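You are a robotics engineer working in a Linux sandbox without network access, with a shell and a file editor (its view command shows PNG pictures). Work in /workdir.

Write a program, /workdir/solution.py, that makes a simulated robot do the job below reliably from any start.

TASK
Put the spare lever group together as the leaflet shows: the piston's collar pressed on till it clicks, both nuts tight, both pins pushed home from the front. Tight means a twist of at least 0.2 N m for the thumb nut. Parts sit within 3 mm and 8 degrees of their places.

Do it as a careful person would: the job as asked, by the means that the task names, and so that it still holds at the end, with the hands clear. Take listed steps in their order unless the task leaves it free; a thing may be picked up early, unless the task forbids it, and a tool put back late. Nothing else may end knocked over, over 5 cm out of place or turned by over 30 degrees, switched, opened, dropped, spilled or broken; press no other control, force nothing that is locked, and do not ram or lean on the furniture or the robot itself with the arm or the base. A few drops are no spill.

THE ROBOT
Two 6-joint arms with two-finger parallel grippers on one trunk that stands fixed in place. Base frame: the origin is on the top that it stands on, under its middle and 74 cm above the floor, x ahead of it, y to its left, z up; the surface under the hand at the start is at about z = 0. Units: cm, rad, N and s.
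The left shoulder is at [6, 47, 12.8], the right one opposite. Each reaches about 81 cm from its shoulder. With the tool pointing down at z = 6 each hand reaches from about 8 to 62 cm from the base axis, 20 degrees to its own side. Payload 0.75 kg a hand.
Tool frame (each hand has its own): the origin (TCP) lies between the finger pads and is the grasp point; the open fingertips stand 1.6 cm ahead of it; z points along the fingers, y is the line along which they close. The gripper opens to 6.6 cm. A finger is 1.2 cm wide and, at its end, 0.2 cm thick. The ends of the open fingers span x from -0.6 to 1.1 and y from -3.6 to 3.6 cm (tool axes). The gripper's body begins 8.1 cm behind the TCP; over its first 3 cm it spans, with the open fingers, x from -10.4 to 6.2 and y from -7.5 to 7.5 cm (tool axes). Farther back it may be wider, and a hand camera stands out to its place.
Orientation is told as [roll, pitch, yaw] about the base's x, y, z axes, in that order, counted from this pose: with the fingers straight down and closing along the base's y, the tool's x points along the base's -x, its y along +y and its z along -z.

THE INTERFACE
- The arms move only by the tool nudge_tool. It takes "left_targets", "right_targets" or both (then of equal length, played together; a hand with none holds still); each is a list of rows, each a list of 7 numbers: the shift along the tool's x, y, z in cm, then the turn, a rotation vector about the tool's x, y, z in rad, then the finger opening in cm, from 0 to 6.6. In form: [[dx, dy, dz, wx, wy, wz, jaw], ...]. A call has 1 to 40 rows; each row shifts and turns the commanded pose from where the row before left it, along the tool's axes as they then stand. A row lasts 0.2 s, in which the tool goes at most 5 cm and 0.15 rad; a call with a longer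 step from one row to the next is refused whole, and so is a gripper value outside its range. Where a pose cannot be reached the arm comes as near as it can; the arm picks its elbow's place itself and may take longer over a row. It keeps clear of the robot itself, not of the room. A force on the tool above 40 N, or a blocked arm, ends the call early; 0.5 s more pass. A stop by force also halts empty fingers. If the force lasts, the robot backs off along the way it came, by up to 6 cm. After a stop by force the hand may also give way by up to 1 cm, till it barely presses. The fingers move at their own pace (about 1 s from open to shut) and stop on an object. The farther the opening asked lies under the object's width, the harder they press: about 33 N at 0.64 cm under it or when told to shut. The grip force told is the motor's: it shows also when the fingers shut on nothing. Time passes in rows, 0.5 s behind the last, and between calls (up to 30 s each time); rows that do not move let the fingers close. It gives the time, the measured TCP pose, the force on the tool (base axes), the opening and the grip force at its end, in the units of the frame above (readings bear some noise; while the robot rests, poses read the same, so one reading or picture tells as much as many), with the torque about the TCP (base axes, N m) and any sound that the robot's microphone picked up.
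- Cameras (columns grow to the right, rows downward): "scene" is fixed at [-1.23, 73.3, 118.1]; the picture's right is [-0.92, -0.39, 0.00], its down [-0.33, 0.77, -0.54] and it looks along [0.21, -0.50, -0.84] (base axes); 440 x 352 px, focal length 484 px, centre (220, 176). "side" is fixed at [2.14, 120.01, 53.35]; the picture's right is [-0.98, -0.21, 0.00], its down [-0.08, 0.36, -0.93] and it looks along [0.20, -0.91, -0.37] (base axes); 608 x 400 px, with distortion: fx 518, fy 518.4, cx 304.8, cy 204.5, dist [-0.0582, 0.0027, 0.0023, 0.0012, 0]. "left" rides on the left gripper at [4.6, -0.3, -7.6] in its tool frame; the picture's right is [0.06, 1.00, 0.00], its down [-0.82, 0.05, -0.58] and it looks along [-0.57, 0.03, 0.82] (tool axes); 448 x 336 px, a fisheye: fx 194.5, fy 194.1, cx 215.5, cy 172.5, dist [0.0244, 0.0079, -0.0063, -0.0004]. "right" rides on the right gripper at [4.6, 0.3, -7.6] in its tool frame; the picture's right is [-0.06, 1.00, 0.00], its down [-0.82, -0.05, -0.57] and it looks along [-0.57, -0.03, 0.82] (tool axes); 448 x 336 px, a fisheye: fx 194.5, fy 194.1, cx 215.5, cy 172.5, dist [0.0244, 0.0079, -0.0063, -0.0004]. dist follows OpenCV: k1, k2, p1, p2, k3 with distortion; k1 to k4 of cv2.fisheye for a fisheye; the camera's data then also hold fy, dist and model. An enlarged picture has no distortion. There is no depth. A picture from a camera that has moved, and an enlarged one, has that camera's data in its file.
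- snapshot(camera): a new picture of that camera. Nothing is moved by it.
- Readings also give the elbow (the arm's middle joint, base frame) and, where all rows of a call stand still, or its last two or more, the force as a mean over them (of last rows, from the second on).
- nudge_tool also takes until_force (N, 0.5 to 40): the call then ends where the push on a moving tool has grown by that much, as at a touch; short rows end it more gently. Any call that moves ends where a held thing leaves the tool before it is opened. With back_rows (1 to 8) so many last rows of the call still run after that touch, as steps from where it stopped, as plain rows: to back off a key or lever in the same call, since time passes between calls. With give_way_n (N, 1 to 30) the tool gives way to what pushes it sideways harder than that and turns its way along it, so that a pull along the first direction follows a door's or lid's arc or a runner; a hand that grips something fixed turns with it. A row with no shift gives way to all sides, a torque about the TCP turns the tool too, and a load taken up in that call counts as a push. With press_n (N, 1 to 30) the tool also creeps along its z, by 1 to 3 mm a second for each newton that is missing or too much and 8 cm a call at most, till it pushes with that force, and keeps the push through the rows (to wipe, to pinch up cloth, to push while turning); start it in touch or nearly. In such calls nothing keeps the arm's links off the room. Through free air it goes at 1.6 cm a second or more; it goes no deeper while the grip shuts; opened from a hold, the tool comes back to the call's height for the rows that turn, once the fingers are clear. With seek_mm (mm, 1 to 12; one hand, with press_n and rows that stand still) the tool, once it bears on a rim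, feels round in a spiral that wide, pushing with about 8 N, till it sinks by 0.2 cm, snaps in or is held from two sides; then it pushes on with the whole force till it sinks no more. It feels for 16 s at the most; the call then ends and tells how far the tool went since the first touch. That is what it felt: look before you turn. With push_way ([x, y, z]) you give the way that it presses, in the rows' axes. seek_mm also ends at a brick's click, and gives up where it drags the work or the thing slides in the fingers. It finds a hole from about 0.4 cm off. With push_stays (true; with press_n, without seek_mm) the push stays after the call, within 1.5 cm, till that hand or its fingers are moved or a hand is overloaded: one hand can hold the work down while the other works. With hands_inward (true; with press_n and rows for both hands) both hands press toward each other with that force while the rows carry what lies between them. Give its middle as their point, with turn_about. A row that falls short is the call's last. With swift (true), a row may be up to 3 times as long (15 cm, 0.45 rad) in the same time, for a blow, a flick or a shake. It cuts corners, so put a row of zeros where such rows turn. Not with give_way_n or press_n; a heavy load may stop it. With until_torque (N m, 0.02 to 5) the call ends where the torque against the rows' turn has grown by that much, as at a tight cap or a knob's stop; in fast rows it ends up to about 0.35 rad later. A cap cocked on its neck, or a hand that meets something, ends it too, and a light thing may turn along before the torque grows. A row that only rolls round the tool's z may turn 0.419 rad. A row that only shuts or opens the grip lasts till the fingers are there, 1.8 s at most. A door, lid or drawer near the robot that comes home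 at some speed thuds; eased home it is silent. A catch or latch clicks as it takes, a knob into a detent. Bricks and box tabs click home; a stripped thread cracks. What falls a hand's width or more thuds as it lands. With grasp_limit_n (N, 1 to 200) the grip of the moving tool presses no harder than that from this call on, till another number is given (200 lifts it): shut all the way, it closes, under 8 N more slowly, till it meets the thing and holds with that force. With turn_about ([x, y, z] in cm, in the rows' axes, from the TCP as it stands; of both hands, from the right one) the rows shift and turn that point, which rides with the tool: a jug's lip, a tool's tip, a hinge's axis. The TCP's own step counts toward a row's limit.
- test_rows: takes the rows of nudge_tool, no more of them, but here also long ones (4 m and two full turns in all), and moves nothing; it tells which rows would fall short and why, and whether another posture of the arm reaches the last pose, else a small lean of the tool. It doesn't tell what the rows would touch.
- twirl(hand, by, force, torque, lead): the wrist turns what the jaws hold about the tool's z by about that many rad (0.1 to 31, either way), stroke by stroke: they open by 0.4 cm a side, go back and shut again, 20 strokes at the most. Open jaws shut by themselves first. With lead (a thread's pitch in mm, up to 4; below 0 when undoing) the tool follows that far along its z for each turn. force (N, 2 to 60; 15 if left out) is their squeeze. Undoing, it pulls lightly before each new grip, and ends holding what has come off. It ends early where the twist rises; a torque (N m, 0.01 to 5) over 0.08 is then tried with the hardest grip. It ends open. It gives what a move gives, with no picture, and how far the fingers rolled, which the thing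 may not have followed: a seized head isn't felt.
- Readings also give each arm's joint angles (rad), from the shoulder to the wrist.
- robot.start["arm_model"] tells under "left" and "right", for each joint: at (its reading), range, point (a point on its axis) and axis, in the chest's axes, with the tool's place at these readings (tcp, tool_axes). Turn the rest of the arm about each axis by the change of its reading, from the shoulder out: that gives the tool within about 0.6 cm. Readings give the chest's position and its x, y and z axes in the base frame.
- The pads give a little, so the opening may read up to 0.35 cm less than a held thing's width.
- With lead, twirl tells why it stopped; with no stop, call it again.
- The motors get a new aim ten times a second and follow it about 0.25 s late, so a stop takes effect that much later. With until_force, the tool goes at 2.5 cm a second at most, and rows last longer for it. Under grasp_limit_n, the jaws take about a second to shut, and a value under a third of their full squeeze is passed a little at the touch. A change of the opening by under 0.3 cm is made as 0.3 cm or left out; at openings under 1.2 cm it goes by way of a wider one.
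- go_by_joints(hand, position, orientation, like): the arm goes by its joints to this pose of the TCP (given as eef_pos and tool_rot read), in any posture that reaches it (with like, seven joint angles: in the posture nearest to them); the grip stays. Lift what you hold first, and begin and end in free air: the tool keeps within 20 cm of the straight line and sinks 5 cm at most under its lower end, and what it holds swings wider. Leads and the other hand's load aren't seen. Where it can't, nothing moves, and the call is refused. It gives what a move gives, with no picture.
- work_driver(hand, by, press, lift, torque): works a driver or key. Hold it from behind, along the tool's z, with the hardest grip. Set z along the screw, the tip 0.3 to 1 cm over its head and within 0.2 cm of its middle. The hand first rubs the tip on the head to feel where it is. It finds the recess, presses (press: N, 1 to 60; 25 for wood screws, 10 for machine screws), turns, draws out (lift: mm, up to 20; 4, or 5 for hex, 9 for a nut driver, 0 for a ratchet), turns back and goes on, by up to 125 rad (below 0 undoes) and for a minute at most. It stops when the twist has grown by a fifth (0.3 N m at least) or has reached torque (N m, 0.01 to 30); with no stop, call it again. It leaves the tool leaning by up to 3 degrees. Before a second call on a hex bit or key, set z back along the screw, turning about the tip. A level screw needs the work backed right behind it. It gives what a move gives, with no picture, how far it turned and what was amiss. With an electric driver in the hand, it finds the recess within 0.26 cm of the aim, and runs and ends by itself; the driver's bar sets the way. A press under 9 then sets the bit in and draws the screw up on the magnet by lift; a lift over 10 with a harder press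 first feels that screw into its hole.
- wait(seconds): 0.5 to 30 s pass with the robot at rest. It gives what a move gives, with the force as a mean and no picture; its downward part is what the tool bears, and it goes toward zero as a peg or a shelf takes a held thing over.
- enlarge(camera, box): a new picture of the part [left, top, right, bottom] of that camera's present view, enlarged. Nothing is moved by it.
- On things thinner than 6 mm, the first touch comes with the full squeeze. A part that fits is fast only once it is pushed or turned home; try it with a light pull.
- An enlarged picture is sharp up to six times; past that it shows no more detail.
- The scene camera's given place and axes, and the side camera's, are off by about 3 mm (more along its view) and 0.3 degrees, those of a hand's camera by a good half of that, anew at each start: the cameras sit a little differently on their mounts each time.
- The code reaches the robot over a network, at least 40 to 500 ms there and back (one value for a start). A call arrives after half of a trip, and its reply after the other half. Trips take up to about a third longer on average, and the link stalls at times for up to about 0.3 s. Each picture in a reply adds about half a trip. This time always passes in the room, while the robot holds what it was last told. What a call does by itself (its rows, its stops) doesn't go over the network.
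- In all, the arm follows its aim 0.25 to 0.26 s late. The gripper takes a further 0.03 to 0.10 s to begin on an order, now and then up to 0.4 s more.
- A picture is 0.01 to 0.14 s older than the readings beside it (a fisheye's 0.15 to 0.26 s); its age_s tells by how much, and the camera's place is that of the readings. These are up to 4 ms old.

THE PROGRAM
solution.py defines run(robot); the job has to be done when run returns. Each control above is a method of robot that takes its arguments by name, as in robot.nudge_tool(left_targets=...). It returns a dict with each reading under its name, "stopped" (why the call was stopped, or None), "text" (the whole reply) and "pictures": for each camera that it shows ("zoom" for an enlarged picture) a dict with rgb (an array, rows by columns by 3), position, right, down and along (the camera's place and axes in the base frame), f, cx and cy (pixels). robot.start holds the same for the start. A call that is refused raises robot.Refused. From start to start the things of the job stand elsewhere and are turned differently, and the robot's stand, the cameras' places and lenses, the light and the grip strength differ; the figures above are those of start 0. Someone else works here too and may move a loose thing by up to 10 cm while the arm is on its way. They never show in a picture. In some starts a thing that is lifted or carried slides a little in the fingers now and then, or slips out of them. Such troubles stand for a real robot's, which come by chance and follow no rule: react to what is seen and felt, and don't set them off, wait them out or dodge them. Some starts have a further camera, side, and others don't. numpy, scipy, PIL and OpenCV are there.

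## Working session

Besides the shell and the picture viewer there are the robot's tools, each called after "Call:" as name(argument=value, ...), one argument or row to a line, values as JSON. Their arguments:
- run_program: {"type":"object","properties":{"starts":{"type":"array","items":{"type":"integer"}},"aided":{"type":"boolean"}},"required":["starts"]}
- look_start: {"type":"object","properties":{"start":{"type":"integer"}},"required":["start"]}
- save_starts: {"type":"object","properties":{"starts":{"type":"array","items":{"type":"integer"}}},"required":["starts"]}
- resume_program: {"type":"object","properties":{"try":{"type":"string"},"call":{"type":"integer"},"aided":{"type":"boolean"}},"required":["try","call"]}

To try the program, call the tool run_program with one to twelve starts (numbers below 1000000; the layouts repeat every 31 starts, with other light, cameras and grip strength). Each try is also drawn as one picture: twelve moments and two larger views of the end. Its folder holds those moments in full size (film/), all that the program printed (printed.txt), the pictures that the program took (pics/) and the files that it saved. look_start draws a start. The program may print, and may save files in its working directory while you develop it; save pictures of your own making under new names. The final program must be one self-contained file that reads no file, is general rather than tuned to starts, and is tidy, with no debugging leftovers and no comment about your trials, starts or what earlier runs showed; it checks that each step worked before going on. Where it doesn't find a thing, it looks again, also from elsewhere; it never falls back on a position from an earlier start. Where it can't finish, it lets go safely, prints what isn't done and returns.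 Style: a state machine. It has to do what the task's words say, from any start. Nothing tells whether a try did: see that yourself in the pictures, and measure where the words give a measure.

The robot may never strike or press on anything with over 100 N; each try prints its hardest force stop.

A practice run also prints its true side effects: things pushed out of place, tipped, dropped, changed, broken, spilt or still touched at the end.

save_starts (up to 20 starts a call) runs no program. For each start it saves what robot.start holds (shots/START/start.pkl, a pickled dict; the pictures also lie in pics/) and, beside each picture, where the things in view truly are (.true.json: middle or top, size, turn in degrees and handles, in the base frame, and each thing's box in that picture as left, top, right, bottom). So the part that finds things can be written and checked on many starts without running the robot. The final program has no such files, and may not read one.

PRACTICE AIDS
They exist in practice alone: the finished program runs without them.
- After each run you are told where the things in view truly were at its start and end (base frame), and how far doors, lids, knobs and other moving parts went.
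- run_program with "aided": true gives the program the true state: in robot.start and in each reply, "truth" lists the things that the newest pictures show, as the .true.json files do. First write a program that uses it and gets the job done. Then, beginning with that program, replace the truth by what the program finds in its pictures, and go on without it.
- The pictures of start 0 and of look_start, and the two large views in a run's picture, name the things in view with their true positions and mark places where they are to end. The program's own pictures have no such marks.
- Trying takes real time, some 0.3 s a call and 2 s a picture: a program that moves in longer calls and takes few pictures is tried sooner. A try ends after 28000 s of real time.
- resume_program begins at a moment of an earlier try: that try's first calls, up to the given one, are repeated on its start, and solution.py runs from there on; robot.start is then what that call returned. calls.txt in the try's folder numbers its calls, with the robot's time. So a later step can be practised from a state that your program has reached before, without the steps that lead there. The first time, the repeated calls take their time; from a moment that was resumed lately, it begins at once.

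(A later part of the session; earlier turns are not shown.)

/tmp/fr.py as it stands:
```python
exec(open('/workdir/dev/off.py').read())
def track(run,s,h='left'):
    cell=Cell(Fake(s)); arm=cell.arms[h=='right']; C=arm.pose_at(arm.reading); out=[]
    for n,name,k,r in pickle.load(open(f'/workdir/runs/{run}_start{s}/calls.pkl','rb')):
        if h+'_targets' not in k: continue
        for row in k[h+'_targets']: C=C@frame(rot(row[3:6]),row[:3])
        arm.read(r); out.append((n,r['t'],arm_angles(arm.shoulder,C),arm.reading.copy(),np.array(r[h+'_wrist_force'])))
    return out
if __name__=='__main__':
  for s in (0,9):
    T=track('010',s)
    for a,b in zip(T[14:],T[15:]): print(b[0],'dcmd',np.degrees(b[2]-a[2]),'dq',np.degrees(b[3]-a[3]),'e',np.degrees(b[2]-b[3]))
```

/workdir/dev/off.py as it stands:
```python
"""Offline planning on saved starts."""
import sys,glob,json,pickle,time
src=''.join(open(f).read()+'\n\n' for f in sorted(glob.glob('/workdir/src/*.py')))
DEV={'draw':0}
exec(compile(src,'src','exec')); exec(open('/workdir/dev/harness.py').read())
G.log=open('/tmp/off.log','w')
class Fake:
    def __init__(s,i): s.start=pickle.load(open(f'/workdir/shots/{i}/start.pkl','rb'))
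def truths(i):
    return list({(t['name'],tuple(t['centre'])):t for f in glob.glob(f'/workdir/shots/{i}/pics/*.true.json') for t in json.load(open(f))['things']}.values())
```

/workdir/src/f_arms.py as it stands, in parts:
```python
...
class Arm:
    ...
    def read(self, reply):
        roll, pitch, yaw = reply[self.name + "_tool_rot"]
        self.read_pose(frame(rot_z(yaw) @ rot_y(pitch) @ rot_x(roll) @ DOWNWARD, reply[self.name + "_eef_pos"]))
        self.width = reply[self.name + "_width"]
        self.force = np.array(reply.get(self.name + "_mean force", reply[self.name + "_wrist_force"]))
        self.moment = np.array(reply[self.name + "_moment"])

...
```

View /tmp/m1.png

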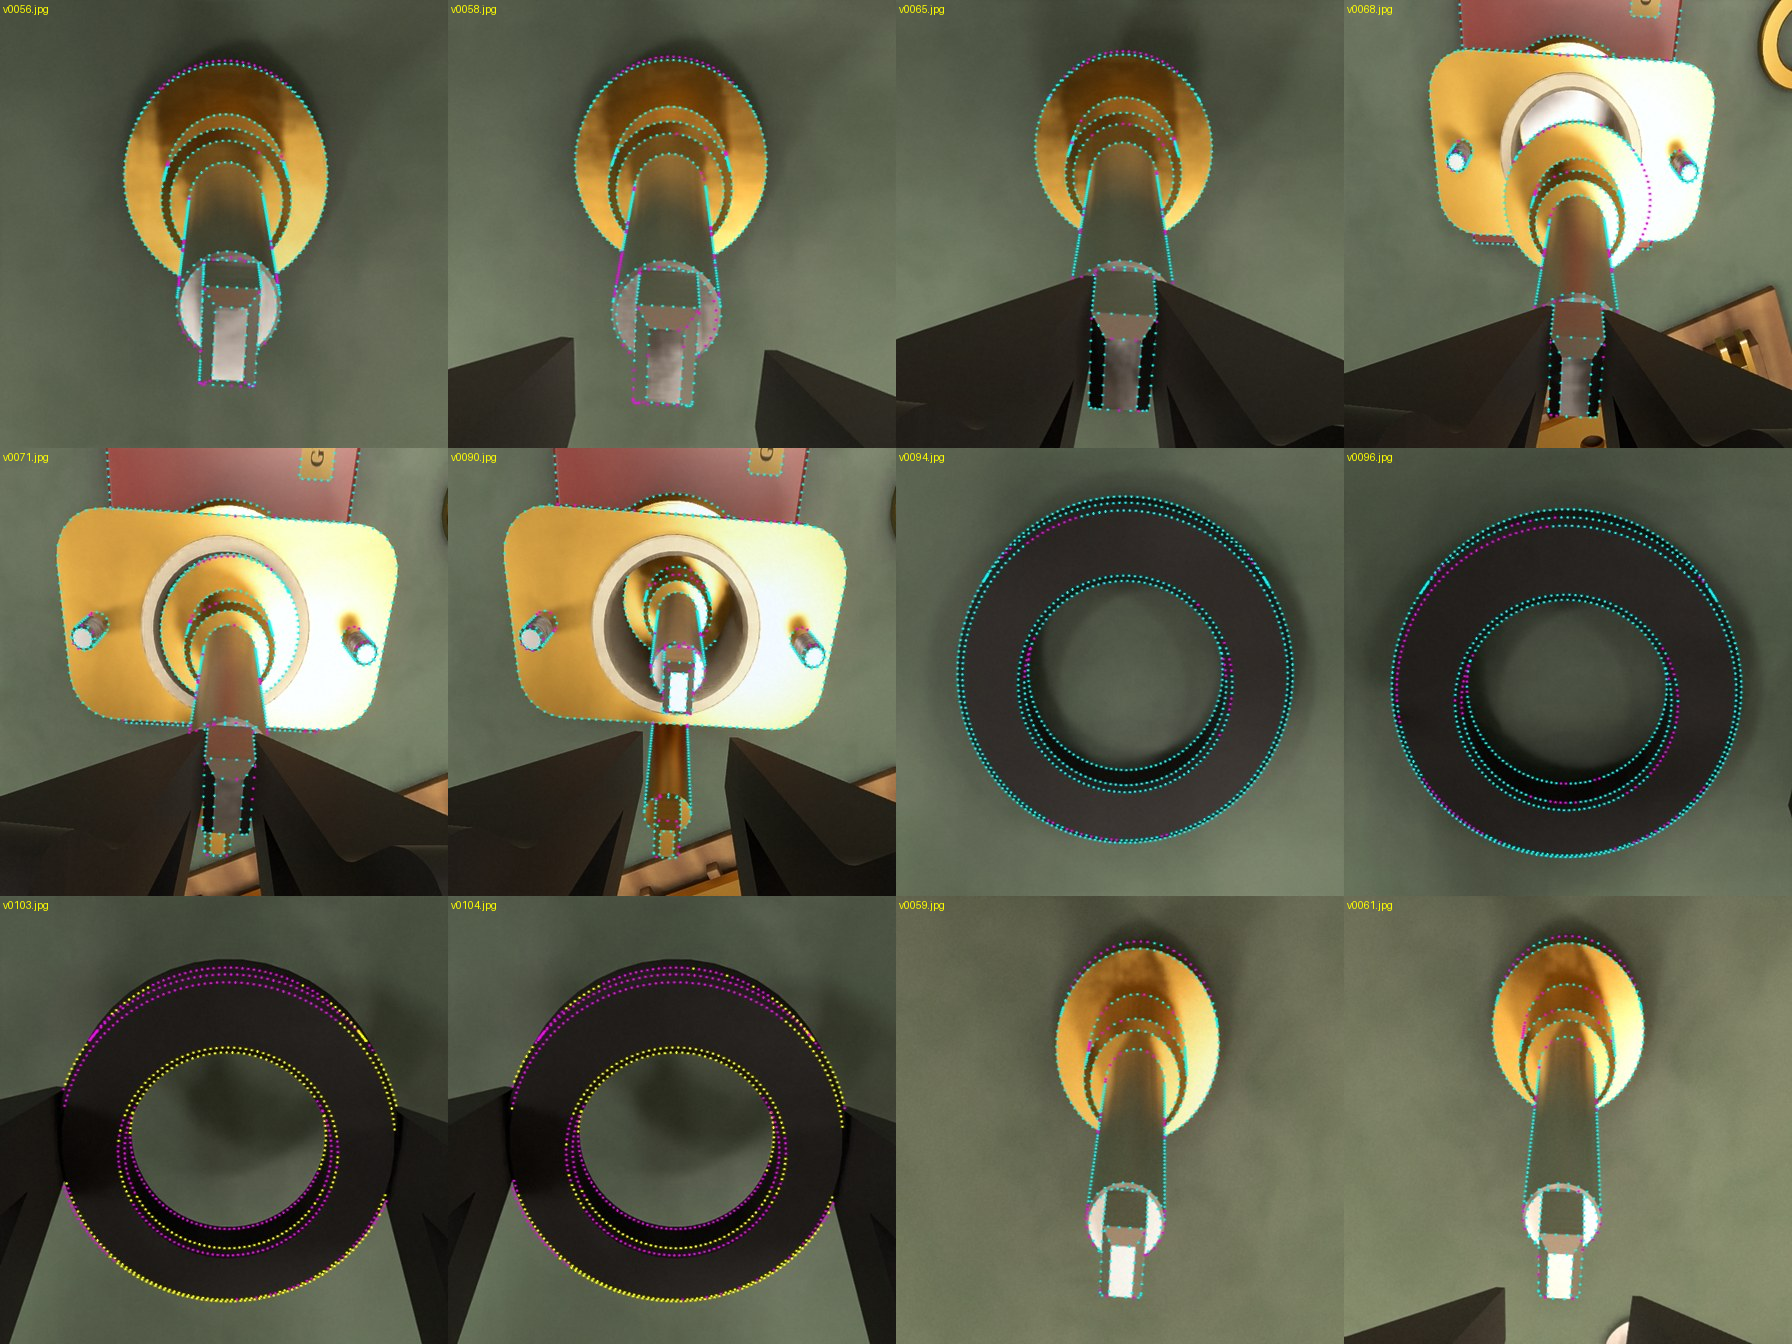

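```bash
cd /workdir; cat > /tmp/fr2.py <<'E'
import sys
exec(open('/tmp/fr.py').read().split("if __name__")[0])
T=track(sys.argv[1],int(sys.argv[2]),sys.argv[3])
for a,b in zip(T,T[1:]):
    if int(sys.argv[4])<=b[0]<=int(sys.argv[5]): print(b[0],'dcmd',np.degrees(b[2]-a[2]),'dq',np.degrees(b[3]-a[3]),'e',np.degrees(b[2]-b[3]))
E
python3 /tmp/fr2.py 012 0 left 66 89;  python3 /tmp/fr2.py 012 9 left 60 69
```

```text
66 dcmd [ -0.54 -20.59   0.2    0.01  20.42  -0.25] dq [  0.21 -21.24  -0.07  -0.03  20.11   0.19] e [-1.3  -0.66 -1.03  0.9   0.87 -1.2 ]
67 dcmd [-46.17  48.05 -65.27   0.19  14.68 -58.19] dq [-47.37  46.94 -65.68   1.1   15.48 -59.06] e [-0.1   0.45 -0.62 -0.01  0.07 -0.33]
69 dcmd [ 0.94 -2.38 14.7  -1.46 -9.77 -0.21] dq [ 0.44 -0.44 14.2  -0.87 -9.64 -0.75] e [ 0.4  -1.49 -0.12 -0.59 -0.06  0.21]
70 dcmd [ 0.29 -0.92  0.32 -0.01 -0.    0.95] dq [ 0.37 -0.56  0.66 -0.07 -0.22  0.99] e [ 0.33 -1.84 -0.46 -0.54  0.16  0.17]
72 dcmd [ 0.   -0.39  0.01 -0.35 -0.01 -0.48] dq [ 0.03 -0.34  0.04 -0.48  0.03 -0.04] e [ 0.3  -1.9  -0.49 -0.41  0.12 -0.28]
73 dcmd [ 0.    0.   -0.6   0.76  0.   -0.34] dq [ 0.07 -0.05  0.03  0.66 -0.01 -0.57] e [ 0.24 -1.84 -1.12 -0.3   0.14 -0.05]
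74 dcmd [ 0.    0.   -0.19 -0.64  0.    0.47] dq [-0.01 -0.2  -0.2  -0.57 -0.27  0.25] e [ 0.25 -1.64 -1.11 -0.38  0.42  0.17]
75 dcmd [-0.   -0.02  0.98  0.41 -0.02  0.01] dq [-0.03 -0.14  0.87  0.28 -0.22 -0.07] e [ 0.28 -1.52 -1.   -0.25  0.63  0.25]
76 dcmd [ 0.    0.    0.   -0.   -0.39 -0.  ] dq [ 0.04  0.09 -0.34 -0.06  0.14  0.02] e [ 0.24 -1.61 -0.67 -0.19  0.1   0.23]
77 dcmd [-0.   -0.01  0.96  0.   -0.55  0.  ] dq [-0.01 -0.02  1.04 -0.02 -0.81  0.13] e [ 0.25 -1.6  -0.75 -0.17  0.36  0.1 ]
78 dcmd [-0.   -0.01  0.35  0.   -0.32 -0.16] dq [-0.01 -0.34  0.73  0.05 -0.55 -0.05] e [ 0.26 -1.27 -1.13 -0.22  0.59 -0.01]
79 dcmd [-0.   -0.02  0.89  0.   -0.75  0.  ] dq [-0.01 -0.03  0.9  -0.1  -0.81  0.05] e [ 0.27 -1.25 -1.13 -0.12  0.65 -0.06]
80 dcmd [-0.   -0.04  1.67  0.   -1.34  0.  ] dq [-0.03 -0.06  1.    0.06 -0.84  0.01] e [ 0.29 -1.23 -0.46 -0.18  0.15 -0.06]
81 dcmd [ 0.18 -0.97  3.78 -0.2  -3.02 -0.02] dq [ 0.07 -0.02  3.22 -0.1  -2.56 -0.05] e [ 0.41 -2.18  0.1  -0.28 -0.31 -0.03]
82 dcmd [-0.   -1.18  2.69 -0.   -2.28  0.  ] dq [ 0.06 -1.29  2.95 -0.11 -2.51 -0.11] e [ 0.35 -2.07 -0.16 -0.17 -0.08  0.08]
83 dcmd [-0.   -0.    1.5   0.   -1.35  0.22] dq [-0.01 -0.21  1.75  0.03 -1.49  0.04] e [ 0.36 -1.87 -0.41 -0.2   0.07  0.26]
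84 dcmd [-0.   -0.01  1.68  0.   -1.61  0.  ] dq [-0.01 -0.03  1.7   0.   -1.67  0.04] e [ 0.37 -1.85 -0.43 -0.2   0.13  0.23]
85 dcmd [-0.   -0.01  1.61  0.16 -1.5   0.  ] dq [-0.03  0.04  1.53  0.05 -1.47  0.02] e [ 0.4  -1.9  -0.36 -0.1   0.1   0.21]
86 dcmd [-0.   -0.01  1.57  0.08 -1.52  0.  ] dq [-0.04 -0.18  1.49  0.05 -1.46  0.  ] e [ 0.43 -1.73 -0.28 -0.07  0.03  0.21]
87 dcmd [-0.   -0.    0.37  0.09 -0.32 -0.27] dq [ 0.03 -0.06  0.52 -0.03 -0.51 -0.07] e [ 0.41 -1.67 -0.42  0.05  0.22  0.01]
88 dcmd [0. 0. 0. 0. 0. 0.] dq [ 0.03 -0.41  0.02  0.17 -0.15 -0.14] e [ 0.37 -1.26 -0.44 -0.12  0.37  0.15]
89 dcmd [  0.02   2.32 -11.94   0.02  10.6    0.17] dq [  0.02   0.33 -11.87   0.24  10.7   -0.01] e [ 0.37  0.74 -0.51 -0.35  0.28  0.33]
60 dcmd [-0.52 -1.48  8.29  0.61 -9.46  1.59] dq [-0.59  0.07  7.49  0.52 -9.52  1.84] e [ 0.26 -1.3   0.47 -0.73 -0.35  0.57]
62 dcmd [ 0.28 -0.12  0.36 -0.    0.   -0.66] dq [ 0.17 -0.27  0.4  -0.02 -0.3   0.03] e [ 0.37 -1.15  0.43 -0.72 -0.05 -0.12]
63 dcmd [-0.   -0.    0.11 -0.58 -0.   -0.72] dq [-0.02 -0.    0.03 -0.39  0.02 -1.09] e [ 0.39 -1.14  0.51 -0.9  -0.07  0.25]
64 dcmd [-0.01 -0.    1.51 -0.1  -1.86  0.76] dq [ 0.    0.02  1.17 -0.09 -1.25  0.39] e [ 0.38 -1.17  0.84 -0.91 -0.68  0.62]
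65 dcmd [-0.02  0.02  1.8  -0.15 -2.5   0.96] dq [ 0.02 -0.03  2.02 -0.33 -2.67  0.96] e [ 0.34 -1.13  0.62 -0.73 -0.51  0.62]
66 dcmd [-0.03  2.61 -0.03  0.37 -0.19  0.54] dq [ 0.03  1.05  0.24  0.11 -0.48  0.61] e [ 0.28  0.44  0.35 -0.47 -0.22  0.55]
67 dcmd [ 0.    0.   -0.   -0.32  0.    0.1 ] dq [ 0.01  0.01  0.05 -0.01 -0.05  0.03] e [ 0.27  0.43  0.31 -0.78 -0.17  0.62]
68 dcmd [ 0.23  0.   -0.   -0.45  0.    0.35] dq [ 0.03  0.18  0.11 -0.37 -0.1   0.11] e [ 0.47  0.25  0.2  -0.85 -0.06  0.86]
69 dcmd [0. 0. 0. 0. 0. 0.] dq [ 0.14  0.03 -0.   -0.25  0.    0.33] e [ 0.33  0.22  0.2  -0.6  -0.07  0.53]
```

```bash
cd /workdir && ls && wc -l src/*.py dev/*.py && cat src/a_geom.py src/b_shapes.py
```

```text
dev
pics
runs
shots
solution.py
src
start0
   106 src/a_geom.py
   154 src/b_shapes.py
   199 src/c_parts.py
   200 src/d_vision.py
   105 src/e_belief.py
   158 src/f_arms.py
   182 src/g_plan.py
   101 src/h_moves.py
   169 src/i_cell.py
   131 src/j_hands.py
    26 dev/ba0.py
    47 dev/base0.py
    11 dev/build.py
    14 dev/c1.py
    17 dev/c2.py
    16 dev/c3.py
    26 dev/c4.py
    51 dev/c5.py
    50 dev/e2.py
    53 dev/e3.py
    27 dev/e4.py
    16 dev/e5.py
    23 dev/em1.py
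    26 dev/em2.py
    55 dev/expl.py
    16 dev/f1.py
    16 dev/fr1.py
    15 dev/fr2.py
    11 dev/fr3.py
    25 dev/g1.py
     9 dev/gridview.py
   137 dev/harness.py
    40 dev/kin0.py
    24 dev/lay.py
    64 dev/models_p.py
    14 dev/mont.py
    10 dev/off.py
    59 dev/tools.py
    34 dev/x1.py
    28 dev/x2.py
  2465 total
import itertools
import math

import cv2
import numpy as np
from scipy.spatial import ConvexHull
from scipy.spatial.transform import Rotation

# ---------------------------------------------------------------- geometry (cm, rad)

EYE = np.eye(3)
UP = np.array([0.0, 0.0, 1.0])
DOWNWARD = np.diag([-1.0, 1.0, -1.0])


def rot(v):
    return cv2.Rodrigues(np.asarray(v, float).reshape(3, 1))[0]


def rotvec(R):
    return Rotation.from_matrix(R).as_rotvec()


def rot_x(a):
    c, s = math.cos(a), math.sin(a)
    return np.array([[1.0, 0, 0], [0, c, -s], [0, s, c]])


def rot_y(a):
    c, s = math.cos(a), math.sin(a)
    return np.array([[c, 0, s], [0, 1.0, 0], [-s, 0, c]])


def rot_z(a):
    c, s = math.cos(a), math.sin(a)
    return np.array([[c, -s, 0], [s, c, 0], [0, 0, 1.0]])


def frame(R=EYE, p=(0, 0, 0)):
    M = np.eye(4)
    M[:3, :3] = R
    M[:3, 3] = p
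    return M


def shift(x=0.0, y=0.0, z=0.0):
    return frame(EYE, (x, y, z))


def flat(x, y, z=0.0, yaw=0.0):
    return frame(rot_z(yaw), (x, y, z))


def inv(M):
    return frame(M[:3, :3].T, -M[:3, :3].T @ M[:3, 3])


def carry(M, points):
    return np.asarray(points, float) @ M[:3, :3].T + M[:3, 3]


def yaw_of(M):
    return math.atan2(M[1, 0] - M[0, 1], M[0, 0] + M[1, 1])


def tilt_of(M):
    return math.acos(min(1.0, max(-1.0, M[2, 2])))


def wrap(a, period=2 * math.pi):
    return (a + period / 2) % period - period / 2


def norm(v):
    return float(np.linalg.norm(v))


def unit(v):
    v = np.asarray(v, float)
    return v / np.maximum(np.linalg.norm(v, axis=-1, keepdims=True), 1e-12)


def skew(v):
    return np.array([[0, -v[2], v[1]], [v[2], 0, -v[0]], [-v[1], v[0], 0.0]])


def nudged(M, step):
    """The pose M shifted by step[:3] and turned by step[3:] about its origin, in its parent's axes."""
    return frame(rot(step[3:]) @ M[:3, :3], M[:3, 3] + step[:3])


def gap(M, goal):
    """The step for which nudged(M, step) is the goal."""
    return np.r_[goal[:3, 3] - M[:3, 3], rotvec(goal[:3, :3] @ M[:3, :3].T)]


def blend(A, B, t):
    return nudged(A, gap(A, B) * t)


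def turn_onto(a, b):
    """The least rotation that takes the direction a to the direction b."""
    axis = np.cross(a, b)
    return rot(unit(axis) * math.atan2(norm(axis), float(np.dot(a, b))))


# ---------------------------------------------------------------- shapes: their edges, and what they hide

class Lathe:
    """A surface of revolution about the z axis of `at`, from a profile of (radius, z) points.

    `mute` lists the profile points whose circles are not drawn; `walls` lists the
    profile segments that show an outline (all, if left out).
    """

    def __init__(self, profile, at=np.eye(4), mute=(), walls=None, tag=""):
        self.profile, self.at, self.tag = np.array(profile, float), at, tag
        self.mute = mute
        self.walls = range(len(profile) - 1) if walls is None else walls

    def edges(self, eye, step):
        points, tangents = [], []
        for i, (r, z) in enumerate(self.profile):
            if r > 0 and i not in self.mute:
                a = np.linspace(0, 2 * math.pi, max(12, int(2 * math.pi * r / step)), endpoint=False)
                points.append(np.c_[r * np.cos(a), r * np.sin(a), np.full(len(a), z)])
                tangents.append(np.c_[-np.sin(a), np.cos(a), 0 * a])
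        e = carry(inv(self.at), eye)
        for i in self.walls:
            (r0, z0), (r1, z1) = self.profile[i], self.profile[i + 1]
            if abs(z1 - z0) < 0.25:
                continue
            c = (r0 + (r1 - r0) / (z1 - z0) * (e[2] - z0)) / max(math.hypot(e[0], e[1]), 1e-6)
            if abs(c) < 1:
                for a in math.atan2(e[1], e[0]) + np.array([1, -1]) * math.acos(c):
                    p, d = line_samples((r0 * math.cos(a), r0 * math.sin(a), z0),
                                        (r1 * math.cos(a), r1 * math.sin(a), z1), step)
                    points.append(p)
                    tangents.append(d)
        if not points:
            return np.zeros((0, 3)), np.zeros((0, 3))
        return carry(self.at, np.vstack(points)), np.vstack(tangents) @ self.at[:3, :3].T

    def hides(self, eye, points, last):
        back = inv(self.at)
        e = carry(back, eye)
        d = carry(back, points) - e
        dd, ed, ee = d[:, 0] ** 2 + d[:, 1] ** 2, d[:, :2] @ e[:2], e[:2] @ e[:2]
        hidden = np.zeros(len(d), bool)
        if not (ee - ed ** 2 / (dd + 1e-12) < self.profile[:, 0].max() ** 2).any():
            return hidden
        for (r0, z0), (r1, z1) in zip(self.profile, self.profile[1:]):
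            if abs(z1 - z0) < 1e-6:
                t = (z0 - e[2]) / (d[:, 2] + 1e-12)
                r = np.sqrt(np.abs(ee + 2 * ed * t + dd * t * t))
                hidden |= (t > 0) & (t < last) & (r > min(r0, r1)) & (r < max(r0, r1))
                continue
            k = (r1 - r0) / (z1 - z0)
            m, n = r0 + k * (e[2] - z0), k * d[:, 2]
            a, b, c = dd - n * n + 1e-12, ed - m * n, ee - m * m
            disc = b * b - a * c
            root = np.sqrt(np.maximum(disc, 0))
            for t in ((-b - root) / a, (-b + root) / a):
                z = e[2] + t * d[:, 2]
                hidden |= (disc > 1e-7 * np.abs(b * b)) & (t > 0) & (t < last) & (z > min(z0, z1)) & (z < max(z0, z1))
        return hidden


class Hull:
    """A convex solid, given by its corners and by the lines on it that show as edges.

    `holes` are (centre, axis, radius) of round holes that one can look into.
    """

    def __init__(self, corners, lines=(), holes=(), at=np.eye(4), tag=""):
        self.corners, self.tag = carry(at, corners), tag
        self.lines = [carry(at, line) for line in lines]
        self.holes = [(carry(at, c), at[:3, :3] @ np.array(a, float), r) for c, a, r in holes]
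        self.planes = np.unique(ConvexHull(self.corners).equations.round(6), axis=0)

    def edges(self, eye, step):
        parts = [line_samples(a, b, step) for a, b in self.lines]
        if not parts:
            return np.zeros((0, 3)), np.zeros((0, 3))
        return np.vstack([p for p, _ in parts]), np.vstack([d for _, d in parts])

    def hides(self, eye, points, last):
        d = points - eye
        height = self.planes[:, :3] @ eye + self.planes[:, 3] + 0.004
        rate = d @ self.planes[:, :3].T + 1e-12
        t = -height / rate
        enter = np.where(rate < 0, t, 0).max(1)
        leave = np.where(rate > 0, t, 9e9).min(1)
        hidden = (enter < leave) & (enter < last)
        for centre, axis, radius in self.holes:
            off = eye + d * enter[:, None] - centre
            hidden &= np.linalg.norm(off - np.outer(off @ axis, axis), axis=1) > radius
        return hidden

    def distance(self, points):
        return (points @ self.planes[:, :3].T + self.planes[:, 3]).max(1)


def line_samples(a, b, step):
    a, b = np.array(a, float), np.array(b, float)
    n = max(1, int(round(norm(b - a) / step)))
    return a + np.outer((np.arange(n) + 0.5) / n, b - a), np.tile(unit(b - a), (n, 1))


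def outline(x0, x1, y0, y1, r=0.0, n=4):
    """A rectangle with corners rounded by r."""
    if r == 0:
        return [(x1, y1), (x0, y1), (x0, y0), (x1, y0)]
    centres = outline(x0 + r, x1 - r, y0 + r, y1 - r)
    return [(x + r * math.cos(a), y + r * math.sin(a)) for i, (x, y) in enumerate(centres)
            for a in np.linspace(i, i + 1, n + 1) * math.pi / 2]


def loop(corners):
    return list(zip(corners, corners[1:] + corners[:1]))


def prism(shape, z0, z1, at=np.eye(4), holes=(), top=None, draw="bts", tag=""):
    """A solid between `shape` at z0 and `top` at z1; `draw` picks its bottom, top and side edges."""
    low = [(x, y, z0) for x, y in shape]
    high = [(x, y, z1) for x, y in (top or shape)]
    lines = (loop(low) if "b" in draw else []) + (loop(high) if "t" in draw else [])
    if "s" in draw and len(shape) == 4:
        lines += list(zip(low, high))
    return Hull(low + high, lines, holes, at, tag)


def box(x0, x1, y0, y1, z0, z1, **more):
    return prism(outline(x0, x1, y0, y1), z0, z1, **more)


def bore(radius, chamfer, z0, z1, at=np.eye(4), tag=""):
    """The wall of a through hole with a chamfer at each end."""
    return Lathe([(radius + chamfer, z0), (radius, z0 + chamfer), (radius, z1 - chamfer), (radius + chamfer, z1)],
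                 at, walls=(), tag=tag)


def visible_edges(body, eye, step, blockers=()):
    """Points and tangents on the edges of a body (a list of shapes) that an eye sees, and the shape of each.

    `blockers` are (pose, body) of other things, in this body's frame.
    """
    parts = [shape.edges(eye, step) for shape in body]
    points, tangents = np.vstack([p for p, _ in parts]), np.vstack([d for _, d in parts])
    owner = np.concatenate([np.full(len(p), i) for i, (p, _) in enumerate(parts)])
    for pose, shapes in [(np.eye(4), body)] + list(blockers):
        back = inv(pose)
        for shape in shapes:
            if len(points):
                last = 1 - 0.04 / np.linalg.norm(points - eye, axis=1)
                keep = ~shape.hides(carry(back, eye), carry(back, points), last)
                points, tangents, owner = points[keep], tangents[keep], owner[keep]
    return points, tangents, owner
```

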